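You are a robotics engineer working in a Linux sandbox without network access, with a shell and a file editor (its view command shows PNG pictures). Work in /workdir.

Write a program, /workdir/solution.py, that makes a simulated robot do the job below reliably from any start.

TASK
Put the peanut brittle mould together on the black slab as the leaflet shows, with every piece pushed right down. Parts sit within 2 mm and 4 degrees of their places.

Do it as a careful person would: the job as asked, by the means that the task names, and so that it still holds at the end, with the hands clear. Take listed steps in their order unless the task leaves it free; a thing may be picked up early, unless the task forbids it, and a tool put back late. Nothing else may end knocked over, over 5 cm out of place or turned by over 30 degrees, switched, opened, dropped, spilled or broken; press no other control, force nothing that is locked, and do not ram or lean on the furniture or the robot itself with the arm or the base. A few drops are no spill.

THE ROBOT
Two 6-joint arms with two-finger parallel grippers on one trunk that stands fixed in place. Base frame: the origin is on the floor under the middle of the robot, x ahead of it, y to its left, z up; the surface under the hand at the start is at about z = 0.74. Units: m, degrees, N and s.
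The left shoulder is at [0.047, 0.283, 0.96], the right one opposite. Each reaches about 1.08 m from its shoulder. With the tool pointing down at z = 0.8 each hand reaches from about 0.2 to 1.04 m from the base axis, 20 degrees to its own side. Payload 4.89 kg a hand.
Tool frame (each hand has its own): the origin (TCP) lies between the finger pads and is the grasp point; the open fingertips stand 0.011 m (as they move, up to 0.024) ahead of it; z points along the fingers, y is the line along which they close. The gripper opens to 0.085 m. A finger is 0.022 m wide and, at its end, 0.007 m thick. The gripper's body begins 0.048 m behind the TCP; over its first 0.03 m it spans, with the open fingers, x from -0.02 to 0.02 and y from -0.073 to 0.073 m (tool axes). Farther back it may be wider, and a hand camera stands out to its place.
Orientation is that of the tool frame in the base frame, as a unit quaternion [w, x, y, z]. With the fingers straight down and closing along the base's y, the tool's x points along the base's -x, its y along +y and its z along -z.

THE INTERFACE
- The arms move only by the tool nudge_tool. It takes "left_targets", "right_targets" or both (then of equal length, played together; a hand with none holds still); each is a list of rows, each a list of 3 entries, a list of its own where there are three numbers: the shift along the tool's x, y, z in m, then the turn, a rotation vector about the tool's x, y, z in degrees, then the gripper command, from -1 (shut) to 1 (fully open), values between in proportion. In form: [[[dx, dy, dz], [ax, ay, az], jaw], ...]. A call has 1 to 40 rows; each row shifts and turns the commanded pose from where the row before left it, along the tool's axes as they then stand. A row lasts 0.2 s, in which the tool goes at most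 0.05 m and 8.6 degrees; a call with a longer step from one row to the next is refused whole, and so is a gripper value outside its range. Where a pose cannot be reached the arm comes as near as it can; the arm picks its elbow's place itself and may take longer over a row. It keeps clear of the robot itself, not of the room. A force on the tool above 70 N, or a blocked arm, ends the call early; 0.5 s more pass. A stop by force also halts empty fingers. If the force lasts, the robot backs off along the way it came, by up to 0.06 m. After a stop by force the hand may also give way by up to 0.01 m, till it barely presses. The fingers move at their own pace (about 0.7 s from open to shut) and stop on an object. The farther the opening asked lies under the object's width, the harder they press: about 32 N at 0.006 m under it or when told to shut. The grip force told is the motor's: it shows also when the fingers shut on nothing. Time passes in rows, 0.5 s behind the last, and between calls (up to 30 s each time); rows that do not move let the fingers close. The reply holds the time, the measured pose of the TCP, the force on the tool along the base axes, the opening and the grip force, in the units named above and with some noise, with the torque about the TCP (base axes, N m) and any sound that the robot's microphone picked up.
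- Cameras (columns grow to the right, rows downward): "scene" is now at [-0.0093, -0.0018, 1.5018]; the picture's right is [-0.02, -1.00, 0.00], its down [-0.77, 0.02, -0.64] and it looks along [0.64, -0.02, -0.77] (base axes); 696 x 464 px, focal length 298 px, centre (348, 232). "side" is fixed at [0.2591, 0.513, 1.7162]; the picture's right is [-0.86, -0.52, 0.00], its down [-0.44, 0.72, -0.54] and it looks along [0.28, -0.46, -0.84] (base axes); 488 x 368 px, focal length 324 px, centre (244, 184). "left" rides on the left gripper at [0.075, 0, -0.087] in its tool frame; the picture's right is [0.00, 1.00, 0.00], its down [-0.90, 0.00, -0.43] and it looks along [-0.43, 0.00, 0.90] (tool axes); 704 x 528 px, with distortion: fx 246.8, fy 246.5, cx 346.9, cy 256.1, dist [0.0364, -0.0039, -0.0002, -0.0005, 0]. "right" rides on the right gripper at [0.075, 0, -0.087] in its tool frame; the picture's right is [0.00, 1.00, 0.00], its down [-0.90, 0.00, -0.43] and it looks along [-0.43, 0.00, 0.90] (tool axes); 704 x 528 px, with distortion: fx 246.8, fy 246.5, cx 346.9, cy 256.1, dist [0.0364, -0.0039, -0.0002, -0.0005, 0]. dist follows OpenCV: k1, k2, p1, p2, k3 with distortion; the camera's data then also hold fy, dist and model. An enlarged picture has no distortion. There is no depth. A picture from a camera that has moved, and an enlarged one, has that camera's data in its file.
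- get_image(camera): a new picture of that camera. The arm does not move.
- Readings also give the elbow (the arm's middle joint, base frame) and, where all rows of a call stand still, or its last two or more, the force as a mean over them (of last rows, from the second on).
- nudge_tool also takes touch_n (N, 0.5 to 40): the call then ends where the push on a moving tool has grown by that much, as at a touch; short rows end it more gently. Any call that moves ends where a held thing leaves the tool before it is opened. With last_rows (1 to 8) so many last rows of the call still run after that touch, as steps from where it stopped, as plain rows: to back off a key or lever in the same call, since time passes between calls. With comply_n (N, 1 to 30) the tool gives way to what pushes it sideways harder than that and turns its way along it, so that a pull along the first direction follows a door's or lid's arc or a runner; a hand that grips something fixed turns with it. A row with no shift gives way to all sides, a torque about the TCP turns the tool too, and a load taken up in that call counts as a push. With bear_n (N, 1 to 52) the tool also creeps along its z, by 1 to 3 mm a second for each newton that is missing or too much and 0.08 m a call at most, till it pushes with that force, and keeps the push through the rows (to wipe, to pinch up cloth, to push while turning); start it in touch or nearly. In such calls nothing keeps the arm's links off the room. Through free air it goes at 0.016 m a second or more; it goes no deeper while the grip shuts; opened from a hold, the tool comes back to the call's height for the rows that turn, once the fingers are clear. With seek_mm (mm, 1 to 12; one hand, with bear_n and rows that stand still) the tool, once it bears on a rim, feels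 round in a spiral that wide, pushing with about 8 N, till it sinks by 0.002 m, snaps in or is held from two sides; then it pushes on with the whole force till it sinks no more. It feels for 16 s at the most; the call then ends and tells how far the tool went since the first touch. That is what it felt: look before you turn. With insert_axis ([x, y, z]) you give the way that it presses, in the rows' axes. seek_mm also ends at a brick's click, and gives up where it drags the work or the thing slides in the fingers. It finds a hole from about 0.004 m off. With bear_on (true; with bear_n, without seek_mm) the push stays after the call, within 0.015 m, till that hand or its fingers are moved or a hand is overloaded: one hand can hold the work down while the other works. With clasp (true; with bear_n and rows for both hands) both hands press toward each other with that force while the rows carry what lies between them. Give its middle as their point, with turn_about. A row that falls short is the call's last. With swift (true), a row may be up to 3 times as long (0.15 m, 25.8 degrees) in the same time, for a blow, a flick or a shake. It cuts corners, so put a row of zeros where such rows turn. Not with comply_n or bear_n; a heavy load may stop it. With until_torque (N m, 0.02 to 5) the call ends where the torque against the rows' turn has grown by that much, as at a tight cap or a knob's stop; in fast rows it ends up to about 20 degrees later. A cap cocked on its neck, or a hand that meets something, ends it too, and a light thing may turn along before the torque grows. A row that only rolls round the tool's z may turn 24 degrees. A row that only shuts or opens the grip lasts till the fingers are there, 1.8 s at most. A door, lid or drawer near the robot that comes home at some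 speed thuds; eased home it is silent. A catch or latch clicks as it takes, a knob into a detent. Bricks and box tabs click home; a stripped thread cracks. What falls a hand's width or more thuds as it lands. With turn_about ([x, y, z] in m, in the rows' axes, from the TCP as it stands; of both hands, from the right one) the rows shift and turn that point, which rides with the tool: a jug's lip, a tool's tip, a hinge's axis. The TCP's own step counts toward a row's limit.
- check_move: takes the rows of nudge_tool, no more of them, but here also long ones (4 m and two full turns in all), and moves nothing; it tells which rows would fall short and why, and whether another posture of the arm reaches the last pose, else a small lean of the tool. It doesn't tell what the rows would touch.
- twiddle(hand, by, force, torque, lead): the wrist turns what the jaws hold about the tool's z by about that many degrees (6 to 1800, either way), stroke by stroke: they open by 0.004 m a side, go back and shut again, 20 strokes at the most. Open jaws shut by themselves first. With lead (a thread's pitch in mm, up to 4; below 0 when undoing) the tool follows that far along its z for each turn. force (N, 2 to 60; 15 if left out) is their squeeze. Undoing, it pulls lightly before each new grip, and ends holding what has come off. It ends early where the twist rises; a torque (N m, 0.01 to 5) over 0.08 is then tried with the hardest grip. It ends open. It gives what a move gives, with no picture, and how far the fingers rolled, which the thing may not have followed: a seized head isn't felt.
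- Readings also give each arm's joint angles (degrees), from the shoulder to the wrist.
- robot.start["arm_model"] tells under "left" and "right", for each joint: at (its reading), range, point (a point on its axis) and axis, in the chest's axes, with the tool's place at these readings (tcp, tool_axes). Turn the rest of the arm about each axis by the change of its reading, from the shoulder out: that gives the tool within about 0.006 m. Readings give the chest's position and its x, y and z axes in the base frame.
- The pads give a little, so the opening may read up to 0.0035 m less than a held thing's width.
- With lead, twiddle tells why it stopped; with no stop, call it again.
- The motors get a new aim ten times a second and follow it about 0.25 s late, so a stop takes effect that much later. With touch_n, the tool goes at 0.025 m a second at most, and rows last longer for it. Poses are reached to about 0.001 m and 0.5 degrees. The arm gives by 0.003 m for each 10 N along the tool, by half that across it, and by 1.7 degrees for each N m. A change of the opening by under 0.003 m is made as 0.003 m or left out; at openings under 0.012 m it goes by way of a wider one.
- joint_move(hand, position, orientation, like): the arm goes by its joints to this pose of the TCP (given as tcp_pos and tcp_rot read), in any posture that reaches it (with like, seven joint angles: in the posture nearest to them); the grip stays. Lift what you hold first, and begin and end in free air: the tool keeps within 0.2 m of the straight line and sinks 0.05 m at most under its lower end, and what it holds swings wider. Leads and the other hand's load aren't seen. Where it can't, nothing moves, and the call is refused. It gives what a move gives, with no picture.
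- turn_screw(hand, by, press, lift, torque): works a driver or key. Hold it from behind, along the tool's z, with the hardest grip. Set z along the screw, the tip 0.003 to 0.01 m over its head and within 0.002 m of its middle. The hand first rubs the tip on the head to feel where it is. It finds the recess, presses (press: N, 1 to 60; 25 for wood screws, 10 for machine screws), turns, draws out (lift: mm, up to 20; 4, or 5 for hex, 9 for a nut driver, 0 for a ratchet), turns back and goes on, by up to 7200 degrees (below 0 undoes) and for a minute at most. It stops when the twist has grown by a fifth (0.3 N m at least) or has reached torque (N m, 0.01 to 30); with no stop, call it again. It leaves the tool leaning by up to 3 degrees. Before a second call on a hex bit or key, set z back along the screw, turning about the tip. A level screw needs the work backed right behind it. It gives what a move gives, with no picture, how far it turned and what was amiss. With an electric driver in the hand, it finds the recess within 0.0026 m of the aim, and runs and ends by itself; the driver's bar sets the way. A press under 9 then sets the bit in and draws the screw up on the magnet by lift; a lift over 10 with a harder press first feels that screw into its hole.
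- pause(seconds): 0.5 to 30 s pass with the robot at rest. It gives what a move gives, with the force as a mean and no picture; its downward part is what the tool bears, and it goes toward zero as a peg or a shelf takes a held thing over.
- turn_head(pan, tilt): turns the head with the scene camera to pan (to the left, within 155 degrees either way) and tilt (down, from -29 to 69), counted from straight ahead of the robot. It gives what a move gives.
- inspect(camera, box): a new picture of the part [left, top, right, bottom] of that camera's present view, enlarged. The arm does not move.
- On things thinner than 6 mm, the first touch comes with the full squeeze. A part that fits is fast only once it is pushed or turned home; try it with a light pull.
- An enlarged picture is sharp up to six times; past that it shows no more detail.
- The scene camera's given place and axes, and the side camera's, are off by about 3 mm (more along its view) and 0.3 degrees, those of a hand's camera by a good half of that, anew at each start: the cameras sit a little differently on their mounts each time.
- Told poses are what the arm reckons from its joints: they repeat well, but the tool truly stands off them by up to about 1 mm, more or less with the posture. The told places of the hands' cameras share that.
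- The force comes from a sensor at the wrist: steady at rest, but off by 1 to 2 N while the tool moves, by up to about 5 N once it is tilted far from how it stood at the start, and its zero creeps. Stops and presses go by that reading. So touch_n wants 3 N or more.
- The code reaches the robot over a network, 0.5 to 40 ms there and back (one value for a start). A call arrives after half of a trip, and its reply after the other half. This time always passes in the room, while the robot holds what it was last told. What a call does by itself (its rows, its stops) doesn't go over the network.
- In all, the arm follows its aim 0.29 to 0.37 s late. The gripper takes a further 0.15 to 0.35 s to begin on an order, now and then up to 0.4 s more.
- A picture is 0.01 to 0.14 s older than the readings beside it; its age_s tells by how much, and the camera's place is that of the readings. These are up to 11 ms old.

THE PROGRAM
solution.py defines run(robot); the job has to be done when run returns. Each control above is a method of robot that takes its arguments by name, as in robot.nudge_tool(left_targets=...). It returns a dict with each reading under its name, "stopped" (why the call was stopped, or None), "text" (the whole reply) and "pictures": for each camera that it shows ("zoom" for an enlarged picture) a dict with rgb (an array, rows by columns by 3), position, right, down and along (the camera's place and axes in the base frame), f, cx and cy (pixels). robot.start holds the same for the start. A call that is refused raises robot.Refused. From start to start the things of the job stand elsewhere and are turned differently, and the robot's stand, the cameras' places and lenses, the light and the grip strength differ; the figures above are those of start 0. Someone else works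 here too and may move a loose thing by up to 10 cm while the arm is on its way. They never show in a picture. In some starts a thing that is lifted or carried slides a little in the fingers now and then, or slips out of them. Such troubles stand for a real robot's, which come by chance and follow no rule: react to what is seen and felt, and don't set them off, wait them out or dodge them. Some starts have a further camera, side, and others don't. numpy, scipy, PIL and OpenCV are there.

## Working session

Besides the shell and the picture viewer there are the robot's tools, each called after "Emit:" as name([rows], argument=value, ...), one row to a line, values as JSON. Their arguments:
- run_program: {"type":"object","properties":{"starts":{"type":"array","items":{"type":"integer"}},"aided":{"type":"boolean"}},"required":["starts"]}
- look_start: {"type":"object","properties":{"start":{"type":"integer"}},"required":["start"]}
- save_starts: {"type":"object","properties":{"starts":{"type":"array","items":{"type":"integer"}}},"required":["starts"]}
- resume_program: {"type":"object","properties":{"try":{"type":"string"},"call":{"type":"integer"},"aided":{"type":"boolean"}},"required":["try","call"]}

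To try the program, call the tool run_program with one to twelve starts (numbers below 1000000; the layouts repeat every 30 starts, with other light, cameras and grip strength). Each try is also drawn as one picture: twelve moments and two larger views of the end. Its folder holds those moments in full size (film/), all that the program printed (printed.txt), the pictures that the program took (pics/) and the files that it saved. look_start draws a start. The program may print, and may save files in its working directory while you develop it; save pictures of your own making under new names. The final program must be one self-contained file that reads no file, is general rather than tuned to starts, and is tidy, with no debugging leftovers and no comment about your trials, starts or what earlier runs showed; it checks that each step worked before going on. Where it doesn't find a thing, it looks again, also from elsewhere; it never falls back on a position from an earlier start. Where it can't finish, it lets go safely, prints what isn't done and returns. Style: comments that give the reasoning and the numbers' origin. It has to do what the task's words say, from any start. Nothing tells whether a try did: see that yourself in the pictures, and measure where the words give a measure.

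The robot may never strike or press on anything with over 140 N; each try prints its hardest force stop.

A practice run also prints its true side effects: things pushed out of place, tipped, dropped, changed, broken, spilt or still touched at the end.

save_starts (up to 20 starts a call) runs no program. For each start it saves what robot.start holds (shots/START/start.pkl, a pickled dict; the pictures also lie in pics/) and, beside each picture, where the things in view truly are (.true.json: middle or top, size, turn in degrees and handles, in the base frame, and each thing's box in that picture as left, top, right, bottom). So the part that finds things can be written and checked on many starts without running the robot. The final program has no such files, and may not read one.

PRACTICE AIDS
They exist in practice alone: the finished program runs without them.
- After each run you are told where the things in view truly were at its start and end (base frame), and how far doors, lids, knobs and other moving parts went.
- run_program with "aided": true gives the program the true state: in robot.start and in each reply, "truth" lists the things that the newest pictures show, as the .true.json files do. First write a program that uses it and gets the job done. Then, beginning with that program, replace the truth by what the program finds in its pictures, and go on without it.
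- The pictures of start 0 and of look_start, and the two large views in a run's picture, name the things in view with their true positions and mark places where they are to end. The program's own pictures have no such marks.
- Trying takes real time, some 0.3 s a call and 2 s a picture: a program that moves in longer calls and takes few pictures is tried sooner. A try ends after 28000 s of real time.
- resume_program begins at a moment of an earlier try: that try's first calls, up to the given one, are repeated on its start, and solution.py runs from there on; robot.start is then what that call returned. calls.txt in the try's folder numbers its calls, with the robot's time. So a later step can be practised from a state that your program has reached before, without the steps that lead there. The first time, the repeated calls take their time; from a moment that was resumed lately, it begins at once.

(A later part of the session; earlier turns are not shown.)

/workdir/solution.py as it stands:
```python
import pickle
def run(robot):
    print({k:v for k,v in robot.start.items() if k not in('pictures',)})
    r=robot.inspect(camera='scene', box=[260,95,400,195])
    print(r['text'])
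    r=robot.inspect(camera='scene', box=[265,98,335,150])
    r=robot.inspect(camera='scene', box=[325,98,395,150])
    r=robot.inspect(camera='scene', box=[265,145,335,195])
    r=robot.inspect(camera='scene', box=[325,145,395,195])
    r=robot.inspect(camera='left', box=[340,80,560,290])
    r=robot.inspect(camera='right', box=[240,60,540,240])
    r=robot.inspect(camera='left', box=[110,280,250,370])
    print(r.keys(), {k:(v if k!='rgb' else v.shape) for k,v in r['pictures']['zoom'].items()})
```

View /workdir/pics/all0.png

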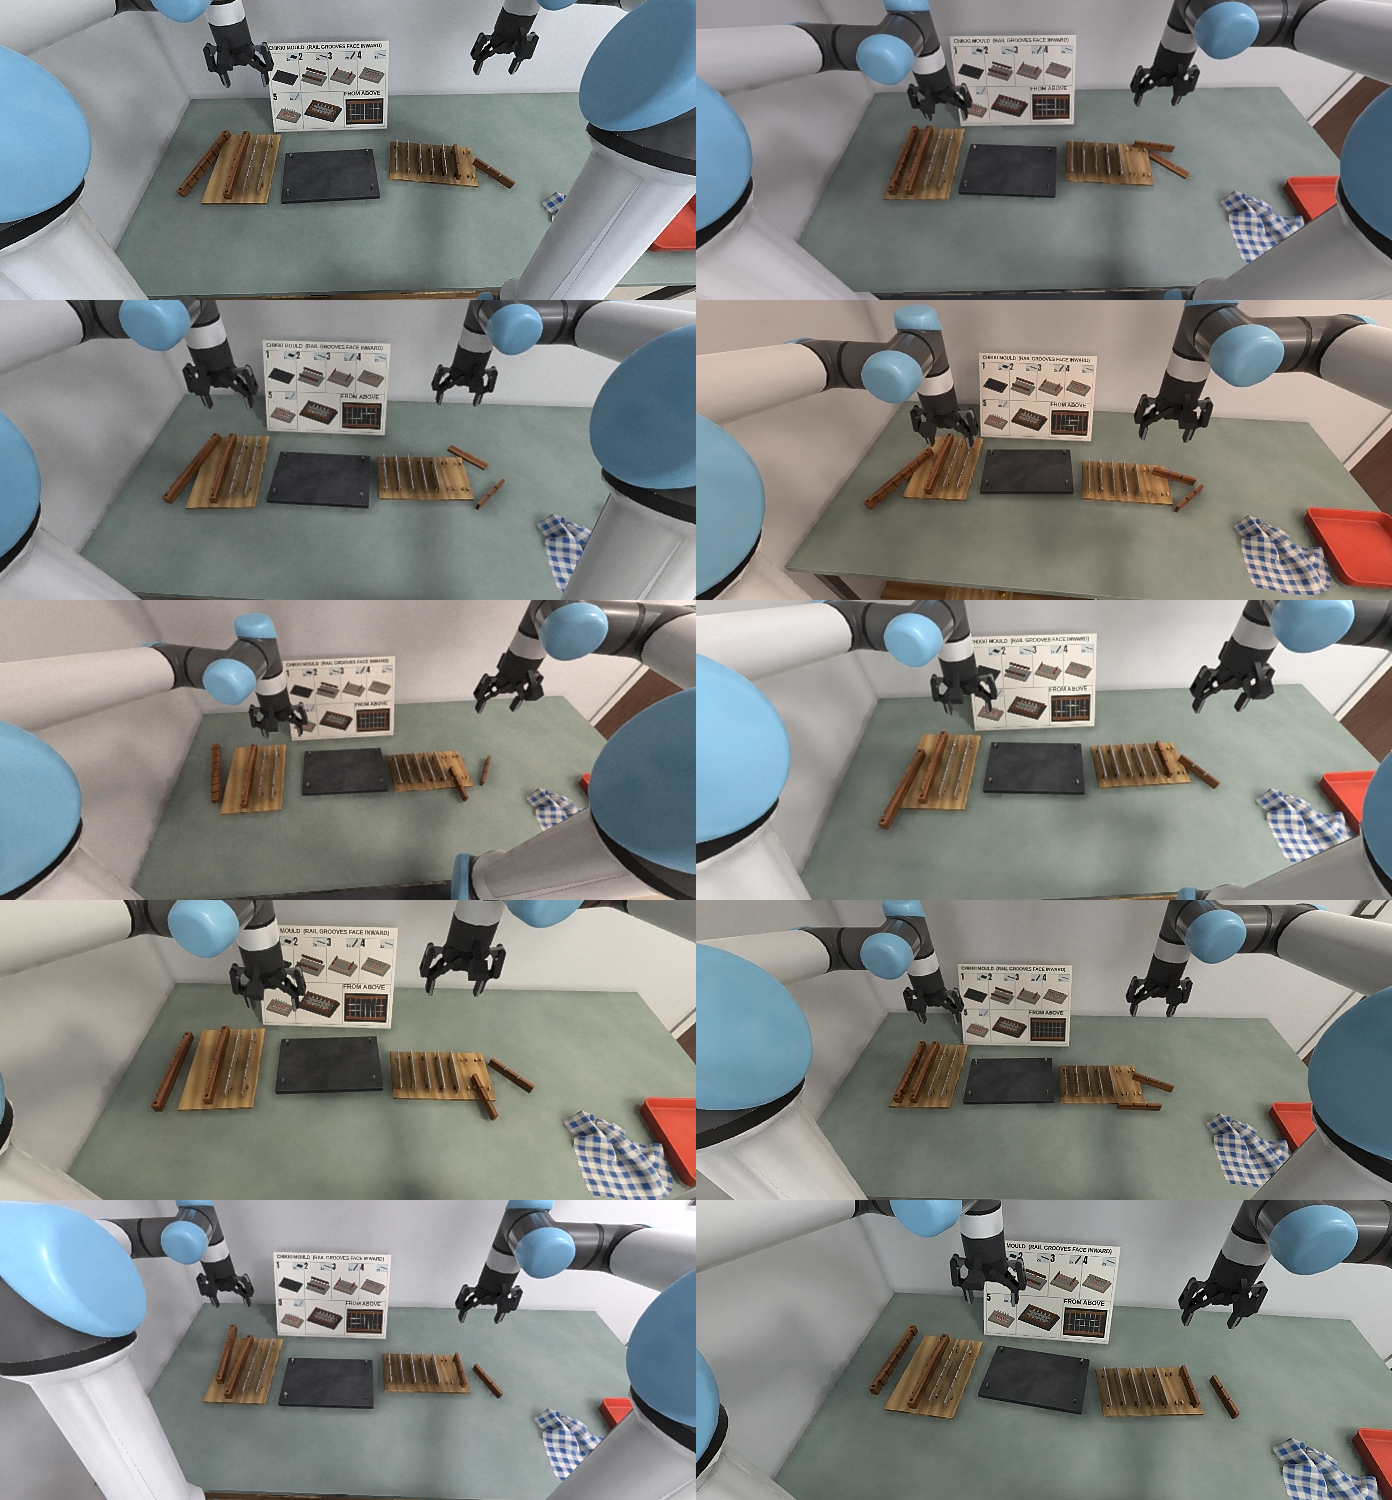

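View /workdir/pics/all1.png

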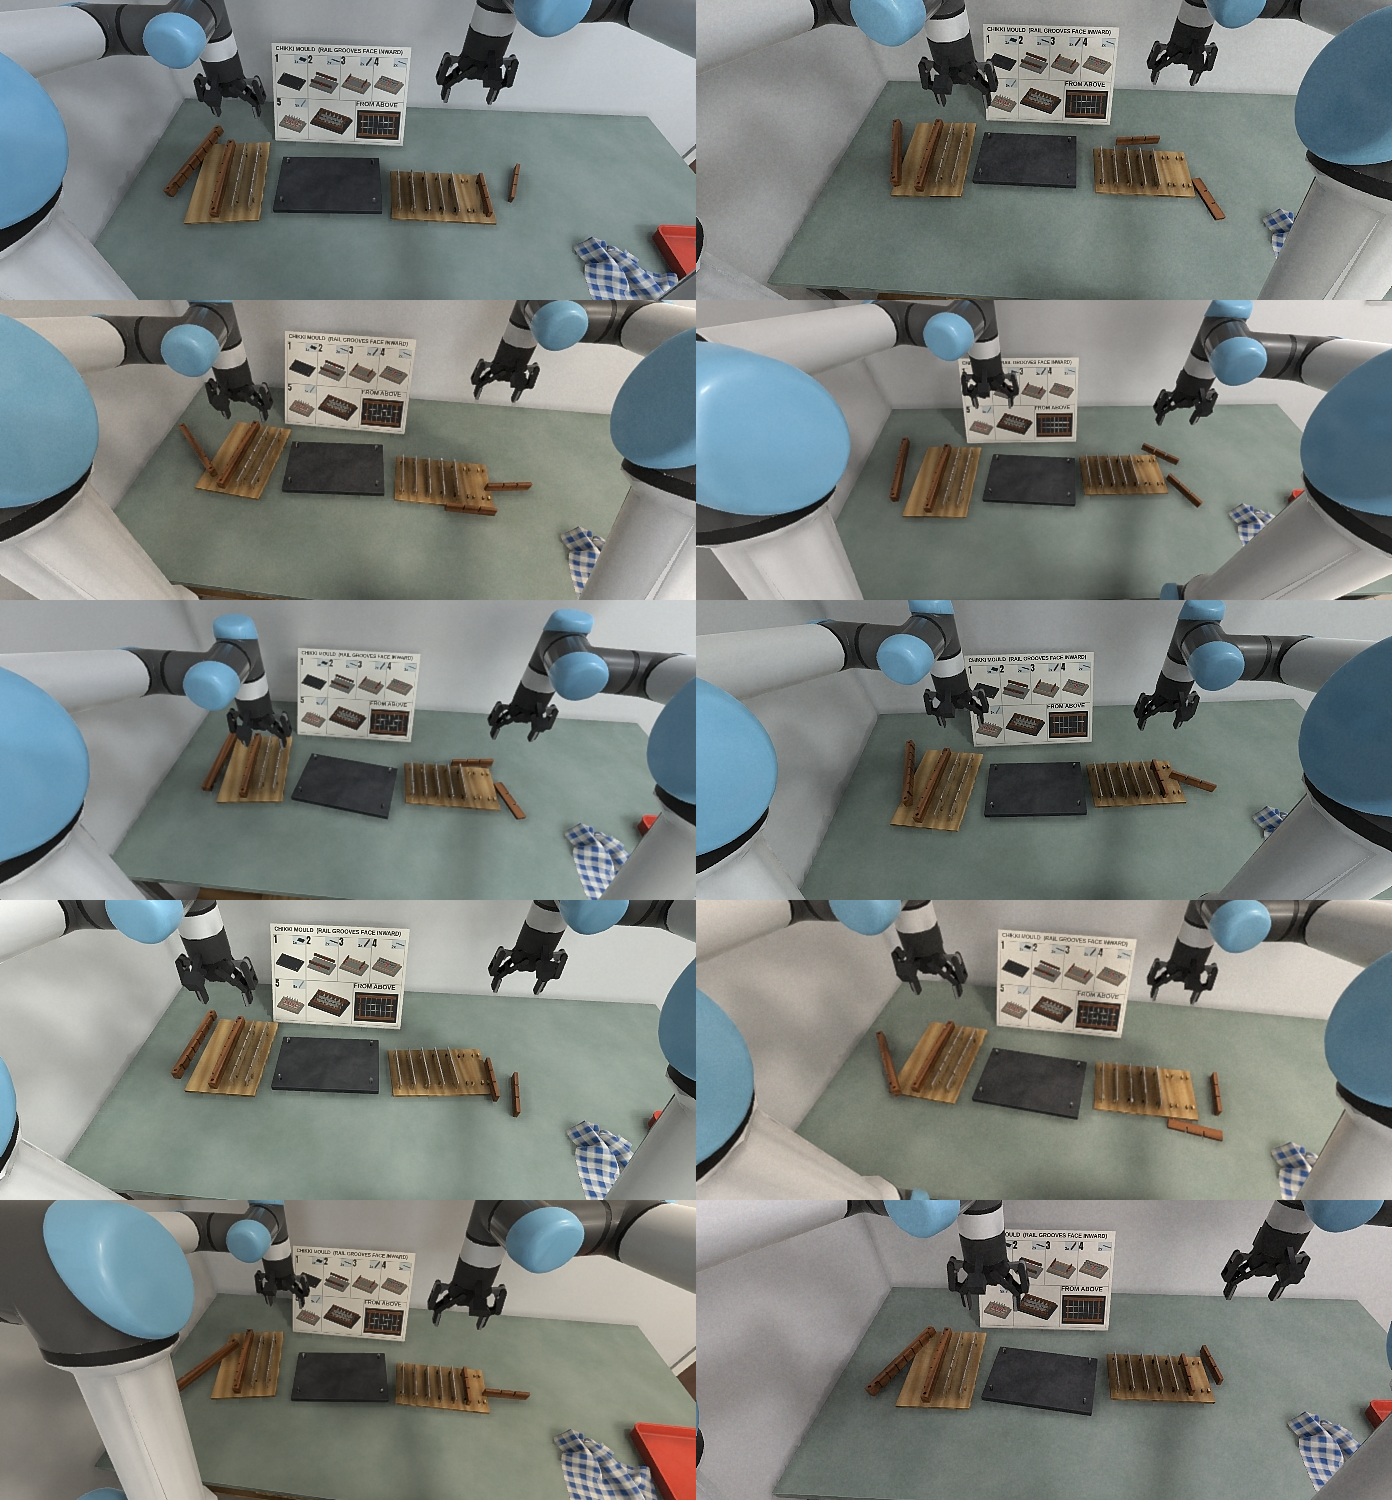

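```bash
cd /workdir; mkdir -p dev; cat > dev/x_base.py <<'E'
import numpy as np, pickle, time
from scipy.spatial.transform import Rotation as Rot
def qR(q): return Rot.from_quat([q[1],q[2],q[3],q[0]]).as_matrix()
DOWN=np.array([[-1.,0,0],[0,1,0],[0,0,-1]])
def Rz(a): return Rot.from_euler('z',a,degrees=True).as_matrix()
def Ry(a): return Rot.from_euler('y',a,degrees=True).as_matrix()
def Rx(a): return Rot.from_euler('x',a,degrees=True).as_matrix()
class B:
    def __init__(s,robot):
        s.r=robot; s.st=dict(robot.start); s.jaw={'left':1,'right':1}; s.n=0
    def pose(s,h): return np.array(s.st[h+'_tcp_pos']),qR(s.st[h+'_tcp_rot'])
    def rows(s,h,p,R,jaw=None,step=0.04,ast=8):
        p0,R0=s.pose(h)
        if jaw is not None: s.jaw[h]=jaw
        rv=Rot.from_matrix(R0.T@R).as_rotvec(degrees=True)
        n=int(max(1,np.ceil(np.linalg.norm(p-p0)/step),np.ceil(np.linalg.norm(rv)/ast)))
        out=[];Rc=R0
        for i in range(n):
            out.append([(Rc.T@(p-p0)/n).tolist(),(rv/n).tolist(),s.jaw[h]])
            Rc=Rc@Rot.from_rotvec(rv/n,degrees=True).as_matrix()
        return out
    def go(s,h,p,R,jaw=None,step=0.04,**kw):
        p=np.array(p,float)
        rows=s.rows(h,p,R,jaw,step)
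        t=time.time()
        r=s.r.nudge_tool(**{h+'_targets':rows},**kw); s.st.update(r)
        p1,R1=s.pose(h)
        print('go',h,p.round(4),'err',((p1-p)*1000).round(2),Rot.from_matrix(R1@R.T).as_rotvec(degrees=True).round(2),r['stopped'],'F',r[h+'_wrist_force'],'gap',r[h+'_finger_gap'],r[h+'_grasp_force'],'J',r[h+'_joint angles'],list(r['pictures']),'t',r['time_s'],round(time.time()-t,1))
        return r
    def look(s,h,target,dist,along,yaw=0):
        """camera axis through target"""
        R=Rz(yaw)@DOWN
        a=R@np.array([-0.431,0,0.902]); along=np.array(along,float); along/=np.linalg.norm(along)
        Q=Rot.align_vectors([along],[a])[0].as_matrix(); R=Q@R
        return s.go(h,np.array(target)-along*dist-R@np.array([0.075,0,-0.087]),R)
    def zoom(s,h,X,mag,tag=''):
        pic=s.r.get_image(camera=h)['pictures'][h] if not hasattr(s,'k'+h) else getattr(s,'k'+h)
        setattr(s,'k'+h,pic)
        p,R=s.pose(h); c=p+R@np.array([0.075,0,-0.087]); d=R.T@(np.array(X)-c)
        z=d@[-0.431,0,0.902]; u=pic['cx']+pic['f']*d[1]/z; v=pic['cy']+pic['f']*(d@[-0.902,0,-0.431])/z
        w,hh=352/mag,264/mag
        u=np.clip(u,w,704-w); v=np.clip(v,hh,528-hh)
        r=s.r.inspect(camera=h,box=[int(u-w),int(v-hh),int(u+w),int(v+hh)])
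        return r['pictures']['zoom']
E
cat dev/x_base.py > solution.py; cat >> solution.py <<'E'
def run(robot):
    b=B(robot)
    # slab from above with the left camera
    b.go('right',[0.55,-0.45,1.05],DOWN)
    b.look('left',[0.603,0.045,0.76],0.30,[0.01,0,-1])
    b.zoom('left',[0.603,0.045,0.76],2)
    b.look('left',[0.53,0.17,0.77],0.20,[0.7,0,-0.7])
    b.zoom('left',[0.527,0.168,0.77],6)
    # rail
    b.go('left',[0.55,0.3,1.0],DOWN)
    b.look('left',[0.651,0.349,0.778],0.22,[0.01,0,-1])
    b.zoom('left',[0.651,0.349,0.778],1.3)
    b.zoom('left',[0.54,0.351,0.778],4)
    b.look('left',[0.651,0.349,0.778],0.22,[0.0,-0.7,-0.7],yaw=-90)
    b.zoom('left',[0.651,0.349,0.77],2)
    b.zoom('left',[0.55,0.349,0.77],5)
    b.go('left',[0.55,0.3,1.0],DOWN)
    b.look('left',[0.648,0.257,0.764],0.22,[0.0,0.8,-0.6],yaw=90)
    b.zoom('left',[0.648,0.257,0.764],2)
    b.zoom('left',[0.565,0.257,0.764],5)
    b.go('left',[0.55,0.4,1.05],DOWN)
    b.look('right',[0.637,-0.372,0.764],0.2,[0.0,0.8,-0.6],yaw=82)
    b.zoom('right',[0.637,-0.372,0.764],3.5)
    b.go('right',[0.55,-0.3,1.0],DOWN)
    b.look('right',[0.664,-0.177,0.764],0.2,[0.0,-0.8,-0.6],yaw=-98)
    b.zoom('right',[0.664,-0.177,0.764],3.5)
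    r=robot.pause(seconds=0.5); print(r['text'])
E
```

```text
(no output)
```

Emit:
run_program(starts=[0])

```text
start 0: the program ran to its end; ended at 34 s after 25 calls; force stops 0; side effects: none; picture: runs/003_start0/film.png
truly, at the start (base frame, m): stone slab middle [0.603, 0.045, 0.759], turned -88.0 degrees; grooved rail middle [0.663, 0.458, 0.76], turned -18.0 degrees; grooved rail middle [0.651, 0.349, 0.764], turned 179.0 degrees; long divider middle [0.649, 0.301, 0.764], turned -1.0 degrees; long divider middle [0.648, 0.257, 0.764], turned -1.0 degrees; end wall middle [0.637, -0.372, 0.764], turned -8.0 degrees; end wall middle [0.588, -0.479, 0.759], turned 44.0 degrees; short divider middle [0.664, -0.177, 0.764], turned -8.0 degrees; short divider middle [0.659, -0.216, 0.764], turned -8.0 degrees; short divider middle [0.653, -0.255, 0.764], turned -8.0 degrees; short divider middle [0.648, -0.293, 0.764], turned -8.0 degrees; short divider middle [0.642, -0.332, 0.764], turned -8.0 degrees; divider board middle [0.647, -0.296, 0.75], turned -98.0 degrees; rail board middle [0.65, 0.331, 0.75], turned -91.0 degrees; leaflet middle [0.918, 0.047, 0.873], turned -89.0 degrees
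truly, at the end (base frame, m): stone slab middle [0.603, 0.045, 0.759], turned -88.0 degrees; grooved rail middle [0.663, 0.458, 0.76], turned -18.0 degrees; grooved rail middle [0.651, 0.349, 0.764], turned 179.0 degrees; long divider middle [0.649, 0.301, 0.764], turned -1.0 degrees; long divider middle [0.648, 0.257, 0.764], turned -1.0 degrees; end wall middle [0.637, -0.372, 0.764], turned -8.0 degrees; end wall middle [0.588, -0.479, 0.759], turned 44.0 degrees; short divider middle [0.664, -0.177, 0.764], turned -8.0 degrees; short divider middle [0.659, -0.216, 0.764], turned -8.0 degrees; short divider middle [0.653, -0.255, 0.764], turned -8.0 degrees; short divider middle [0.648, -0.293, 0.764], turned -8.0 degrees; short divider middle [0.642, -0.332, 0.764], turned -8.0 degrees; divider board middle [0.647, -0.296, 0.75], turned -98.0 degrees; leaflet middle [0.918, 0.047, 0.873], turned -89.0 degrees; rail board middle [0.65, 0.331, 0.75], turned -91.0 degrees
[-0.18 -1.8  -1.28] [-0.34  0.01 -0.06] None F [0.0, 0.5, 0.2] gap 0.0852 0.0 J [17.5, 12.7, 0.0, 133.3, 164.7, 95.3, 16.7] [] t 6.7 1.6
go left [0.55 0.3  1.  ] err [0.3 0.1 1.1] [0.23 0.   0.11] None F [-0.1, -0.2, -0.4] gap 0.0852 0.0 J [-1.6, 2.9, 0.0, 108.2, 111.1, 90.2, -1.5] [] t 8.5 1.2
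go left [0.6801 0.349  0.8875] err [-0.37 -0.9  -0.76] [-0.22  0.22  0.05] None F [0.0, -0.9, -0.7] gap 0.0852 0.0 J [-5.0, 37.8, 0.0, 74.4, 87.1, 92.0, -4.6] [] t 10.1 1.1
go left [0.651  0.4049 0.8765] err [0.4  0.04 0.48] [ 0.08 -0.35 -0.1 ] None F [-0.2, -0.9, -0.3] gap 0.0852 0.1 J [-19.3, 22.9, 0.0, 104.0, 120.6, 71.7, -110.5] [] t 13.3 2.1
go left [0.55 0.3  1.  ] err [ 0.7 -0.1 -0.2] [0.34 0.   0.11] None F [-0.5, 0.1, -0.9] gap 0.0852 0.0 J [-1.5, 3.0, 0.0, 108.4, 111.4, 90.3, -1.4] [] t 16.3 1.8
go left [0.648  0.1878 0.8536] err [-0.6  -0.16 -0.33] [-0.09  0.22 -0.2 ] None F [0.5, 1.9, -0.1] gap 0.0852 0.1 J [19.0, 35.4, 0.0, 89.1, 114.7, 115.8, 111.0] [] t 20.1 2.3
go left [0.55 0.4  1.05] err [-1.2  1.  -0.3] [-0.46 -0.23  0.23] None F [-0.3, 0.0, -0.6] gap 0.0852 0.1 J [-14.0, -1.5, 0.0, 105.3, 103.8, 89.5, -13.7] [] t 23.3 1.8
go right [ 0.6403 -0.4253  0.8415] err [ 0.15 -0.05 -0.38] [ 0.11  0.01 -0.02] None F [-0.2, 0.5, -1.0] gap 0.0852 0.0 J [-24.2, 27.4, 0.0, 103.5, 116.1, 66.0, -112.2] [] t 26.4 2.0
go right [ 0.55 -0.3   1.  ] err [-1.2  0.2  0.8] [-0.34 -0.34 -0.11] None F [0.2, -0.1, -0.3] gap 0.0852 0.1 J [-1.5, 2.6, 0.0, 108.7, 111.5, 90.3, -1.4] [] t 29.4 1.9
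go right [ 0.6607 -0.1237  0.8415] err [-0.85  1.15 -0.48] [0.15 0.24 0.02] None F [-0.5, -0.4, 0.3] gap 0.0852 0.2 J [24.0, 40.5, 0.0, 82.2, 113.2, 116.2, 121.2] [] t 32.5 2.0
time_s: 33.6
left_tcp_pos: [0.5483, 0.4008, 1.0499]
left_tcp_rot: [0.001, -0.003, 1.0, -0.004]
left_wrist_force: [-0.4, -0.1, -0.1]
left_mean force: [-0.39, -0.11, -0.37]
left_torque: [0.01, -0.05, -0.01]
left_finger_gap: 0.0852
left_grasp_force: 0.0
left_joint angles: [-13.9, -1.5, 0.0, 105.3, 103.7, 89.5, -13.6]
left_elbow: [0.0511, 0.41, 1.3851]
right_tcp_pos: [0.6599, -0.1222, 0.8415]
right_tcp_rot: [0.191, 0.715, 0.658, -0.143]
right_wrist_force: [-0.2, 0.2, 0.5]
right_mean force: [-0.17, -0.05, 0.4]
right_torque: [0.04, -0.07, 0.07]
right_finger_gap: 0.0852
right_grasp_force: 0.1
right_joint angles: [24.0, 40.4, 0.0, 82.2, 113.3, 116.1, 121.0]
right_elbow: [0.309, -0.301, 1.2839]
chest position: [-0.0, 0.0, 0.96]
chest axes: [[1.0, 0.0, 0.0], [0.0, 1.0, 0.0], [0.0, 0.0, 1.0]]
head pan, tilt: [-1.4, 50.2]
```

```bash
cd /workdir; head -4 runs/003_start0/printed.txt; ls runs/003_start0/pics | grep png | tr '\n' ' '; cat > dev/mont.py <<'E'
import sys
from PIL import Image
out=sys.argv[1]; cols=int(sys.argv[2]); sc=float(sys.argv[3]); fs=sys.argv[4:]
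ims=[Image.open(f).convert('RGB') for f in fs]
ims=[i.resize((int(i.width*sc),int(i.height*sc)),Image.LANCZOS) for i in ims]
w=max(i.width for i in ims); h=max(i.height for i in ims)
W=Image.new('RGB',(w*cols,h*((len(ims)+cols-1)//cols)))
for k,i in enumerate(ims): W.paste(i,((k%cols)*w,(k//cols)*h))
W.save(out)
E
Z=($(ls runs/003_start0/pics/*zoom.png)); python3 dev/mont.py pics/m0.png 2 1 ${Z[@]:0:6};python3 dev/mont.py pics/m1.png 2 1 ${Z[@]:6:4}
```

```text
go right [ 0.55 -0.45  1.05] err [-0.4  0.6 -0.7] [ 0.11 -0.23  0.  ] None F [0.5, 0.2, -0.1] gap 0.0852 0.1 J [-19.4, -1.3, 0.0, 105.1, 104.0, 89.8, -19.3] [] t 1.4 0.9
go left [0.6313 0.045  0.9495] err [-0.37  1.1   1.04] [ 0.22 -0.15 -0.05] None F [-0.3, 0.1, -1.5] gap 0.0852 0.1 J [19.1, 41.4, 0.0, 58.7, 76.4, 82.3, 17.4] [] t 4.0 1.5
go left [0.4883 0.17   0.8544] err [-0.18 -1.8  -1.28] [-0.34  0.01 -0.06] None F [0.0, 0.5, 0.2] gap 0.0852 0.0 J [17.5, 12.7, 0.0, 133.3, 164.7, 95.3, 16.7] [] t 6.7 1.6
go left [0.55 0.3  1.  ] err [0.3 0.1 1.1] [0.23 0.   0.11] None F [-0.1, -0.2, -0.4] gap 0.0852 0.0 J [-1.6, 2.9, 0.0, 108.2, 111.1, 90.2, -1.5] [] t 8.5 1.2
000_left.png 000_right.png 000_scene.png 000_side.png 003_left.png 004_zoom.png 007_zoom.png 010_zoom.png 011_zoom.png 014_zoom.png 015_zoom.png 019_zoom.png 020_zoom.png 024_right.png 025_zoom.png 029_zoom.png 
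```

View /workdir/pics/m0.png

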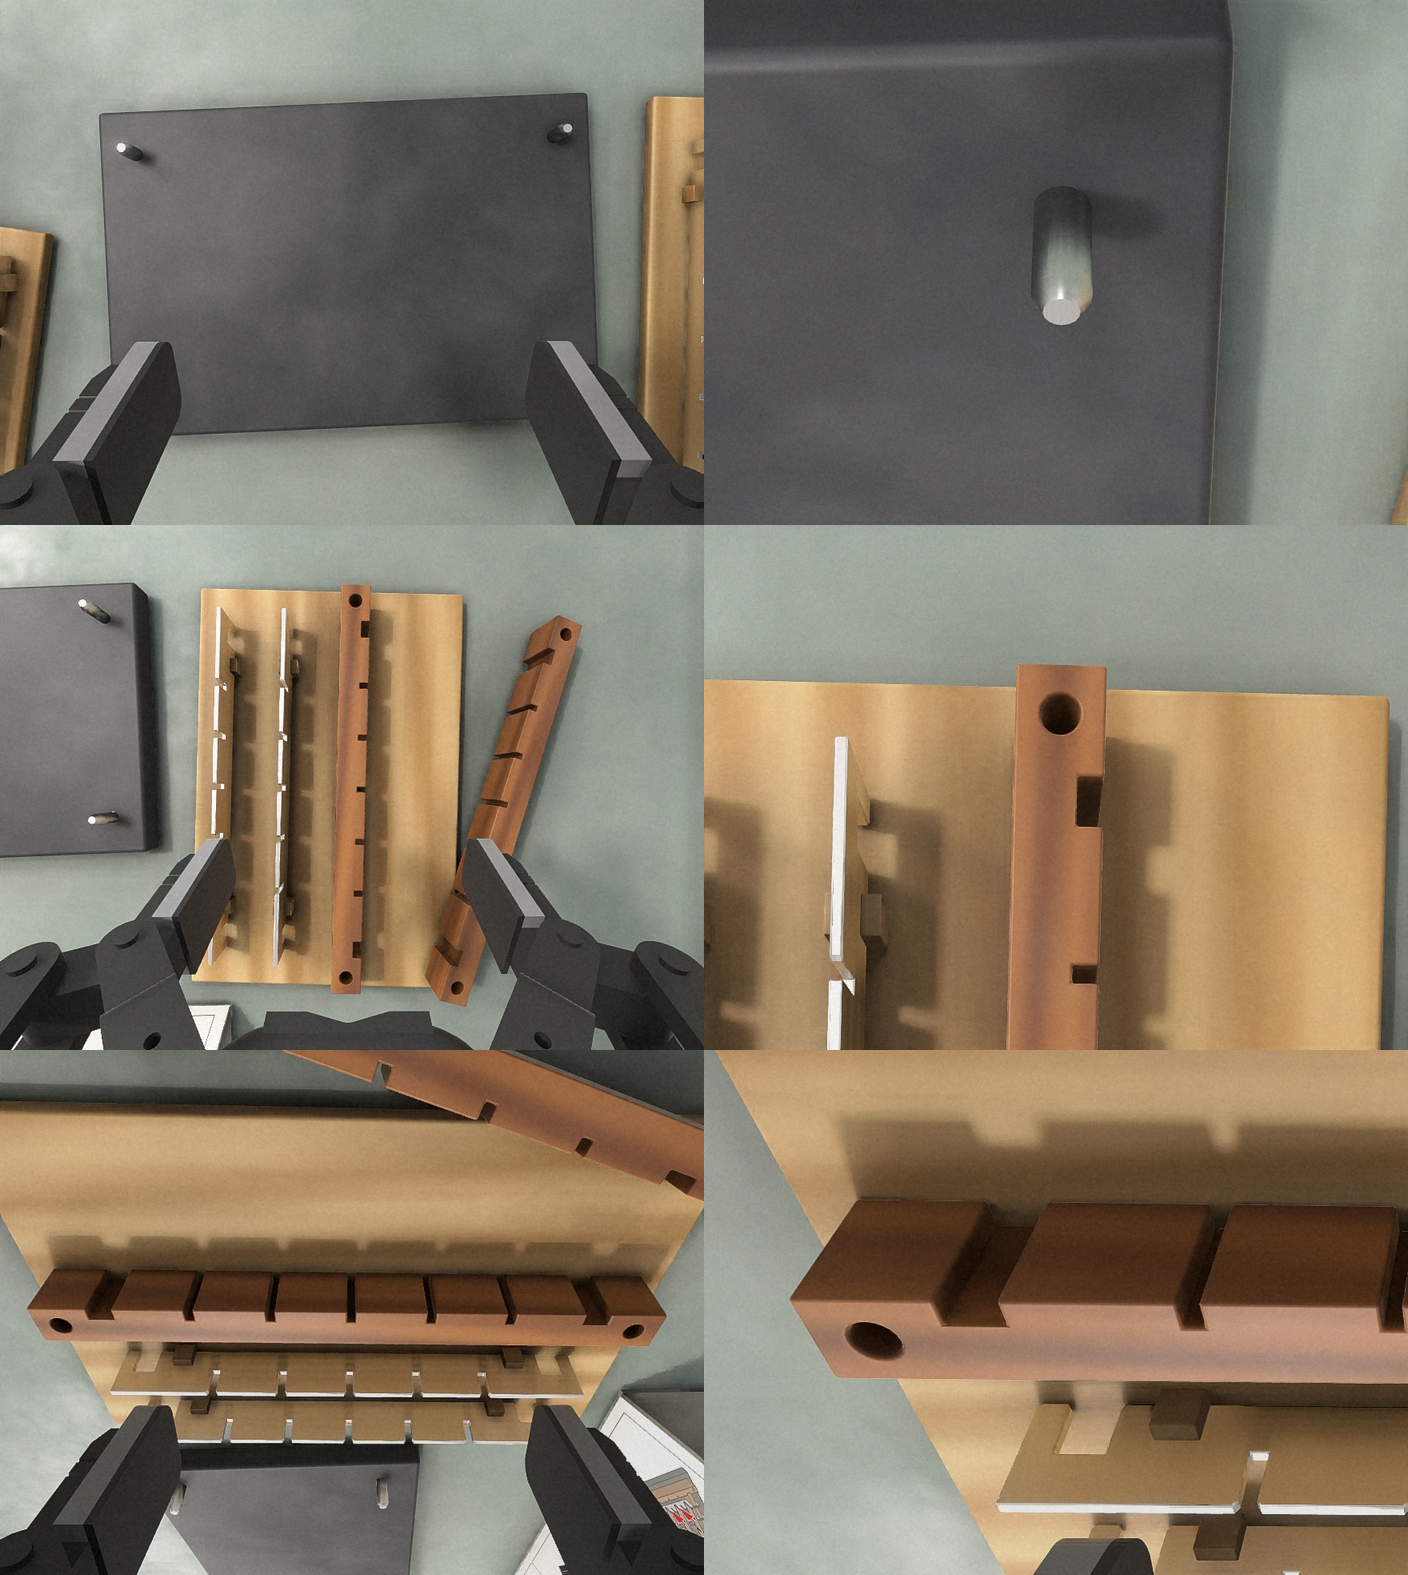

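View /workdir/pics/m1.png

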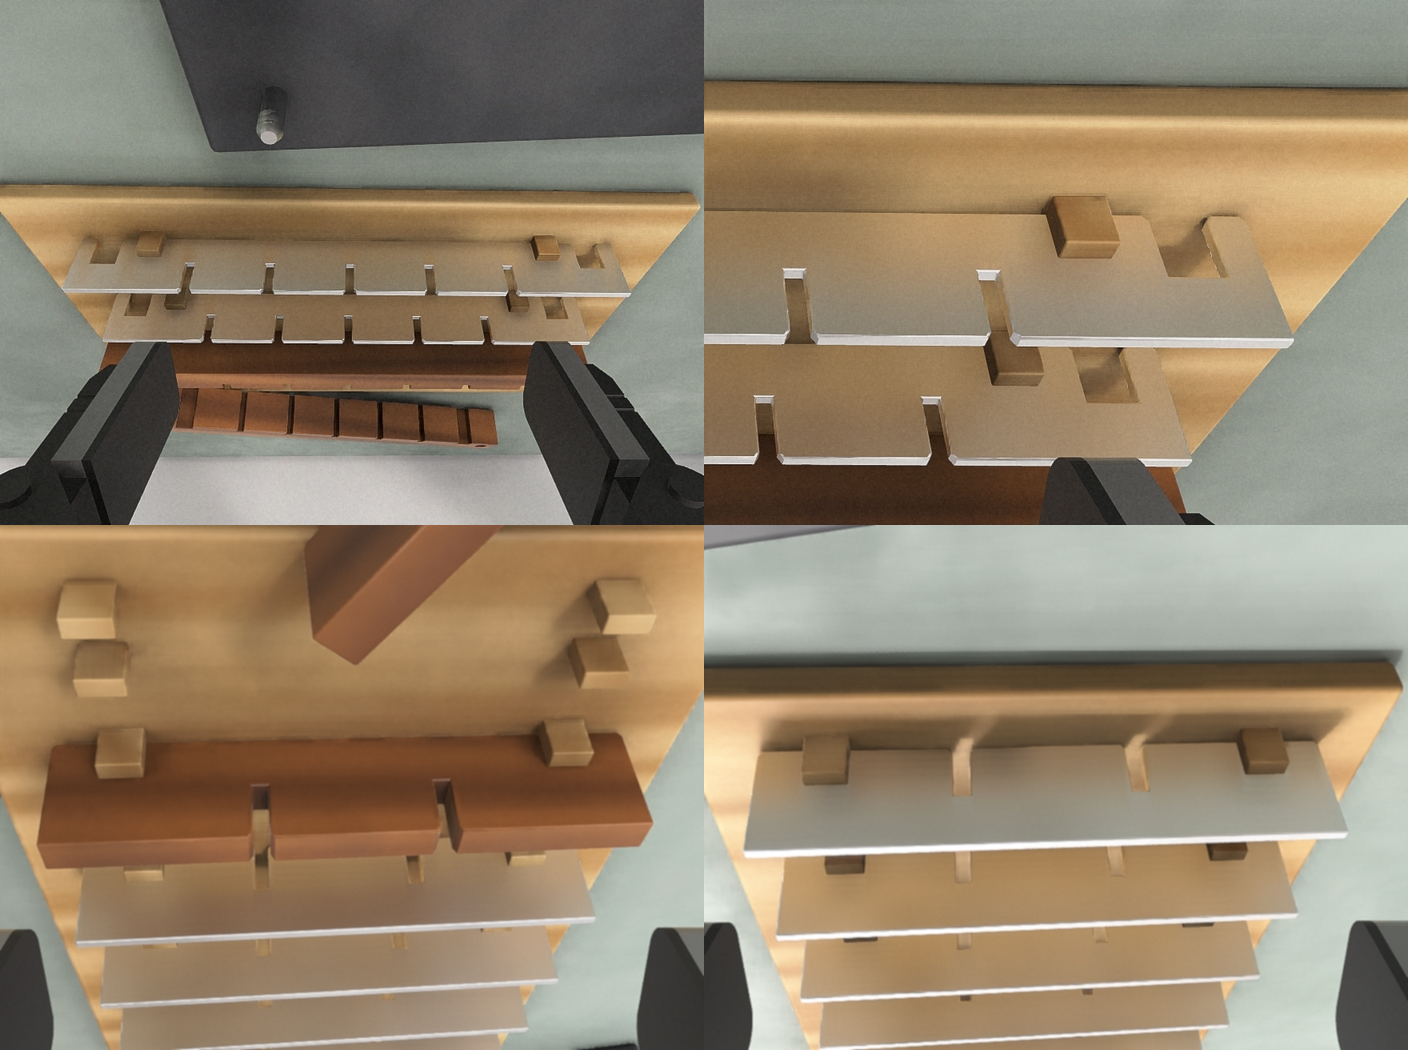

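```bash
cd /workdir; cat > dev/util.py <<'E'
import json,numpy as np,cv2
from PIL import Image
def load(p):
    d=json.load(open(p[:-4]+'.json')); d['rgb']=np.array(Image.open(p).convert('RGB'))
    for k in('position','right','down','along'): d[k]=np.array(d[k])
    return d
def proj(d,X):
    q=np.asarray(X)-d['position']; z=q@d['along']; x=q@d['right']/z; y=q@d['down']/z
    if 'dist' in d:
        k1,k2,p1,p2,k3=d['dist']; r=x*x+y*y; s=1+k1*r+k2*r*r
        x,y=x*s+2*p1*x*y+p2*(r+2*x*x),y*s+p1*(r+2*y*y)+2*p2*x*y
    return np.stack([d['cx']+d['f']*x,d['cy']+d.get('fy',d['f'])*y],-1)
def rect(d,o,a,b,ra,rb,ppm,grid=10):
    A=np.arange(ra[0],ra[1],1/ppm); B=np.arange(rb[1],rb[0],-1/ppm)
    X=np.array(o)+A[None,:,None]*np.array(a)/1000+B[:,None,None]*np.array(b)/1000
    uv=(proj(d,X)-0.5).astype(np.float32)
    im=cv2.remap(d['rgb'],uv[...,0],uv[...,1],cv2.INTER_CUBIC)
    if grid:
      for t in range(int(np.ceil(ra[0])),int(ra[1])):
        x=int(round((t-ra[0])*ppm))
        if t%grid==0: cv2.line(im,(x,0),(x,14),(0,255,255),1); cv2.putText(im,str(t),(x+2,24),0,0.35,(0,0,255),1)
        elif ppm>=5: cv2.line(im,(x,0),(x,5),(0,255,255),1)
    return im
def edges(prof,x,thr):
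    g=np.linalg.norm(np.gradient(cv2.GaussianBlur(prof.astype(np.float32)[None],(0,0),2)[0],axis=0),axis=1)
    return [(round(float(x[i]),2),int(g[i]*10)) for i in range(1,len(g)-1) if g[i]>thr and g[i]>=g[i-1] and g[i]>g[i+1]]
E
python3 - <<'E'
import sys; sys.path.insert(0,'dev')
from util import *
P='runs/003_start0/pics/'
print(open(P+'010_zoom.json').read())
def dirs(y): y=np.radians(y); return np.array([np.cos(y),np.sin(y),0]),np.array([-np.sin(y),np.cos(y),0])
Z=np.array([0,0,1.])
ims=[]
a,b=dirs(-1)
ims.append(rect(load(P+'010_zoom.png'),[.651,.349,.778],a,b,(-145,145),(-20,20),5))
ims.append(rect(load(P+'014_zoom.png'),[.651,.349,.778],a,b,(-145,145),(-20,20),5))
ims.append(rect(load(P+'011_zoom.png'),[.651,.349,.778],a,b,(-145,-72.5),(-14,14),20))
ims.append(rect(load(P+'019_zoom.png'),[.648,.2555,.764],a,Z,(-145,145),(-20,20),5))
ims.append(rect(load(P+'020_zoom.png'),[.648,.2555,.764],a,Z,(-130,-57.5),(-16,17),20))
a,b=dirs(-8)
ims.append(rect(load(P+'025_zoom.png'),np.array([.637,-.372,.764])-0.005*b,a,Z,(-72.5,72.5),(-17,17),10))
ims.append(rect(load(P+'029_zoom.png'),np.array([.664,-.177,.764])+0.0015*b,a,Z,(-72.5,72.5),(-17,17),10))
Image.fromarray(np.vstack([i[:,:1450] for i in ims])).save('pics/m0.png')
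E
```

```text
{"position": [0.649, 0.348, 0.9967], "right": [-0.0004, 1.0, -0.0039], "down": [1.0, 0.0004, 0.007], "along": [0.007, -0.0039, -1.0], "f": 324.9, "cx": 350.1, "cy": 261.7, "age_s": 0.034}
```

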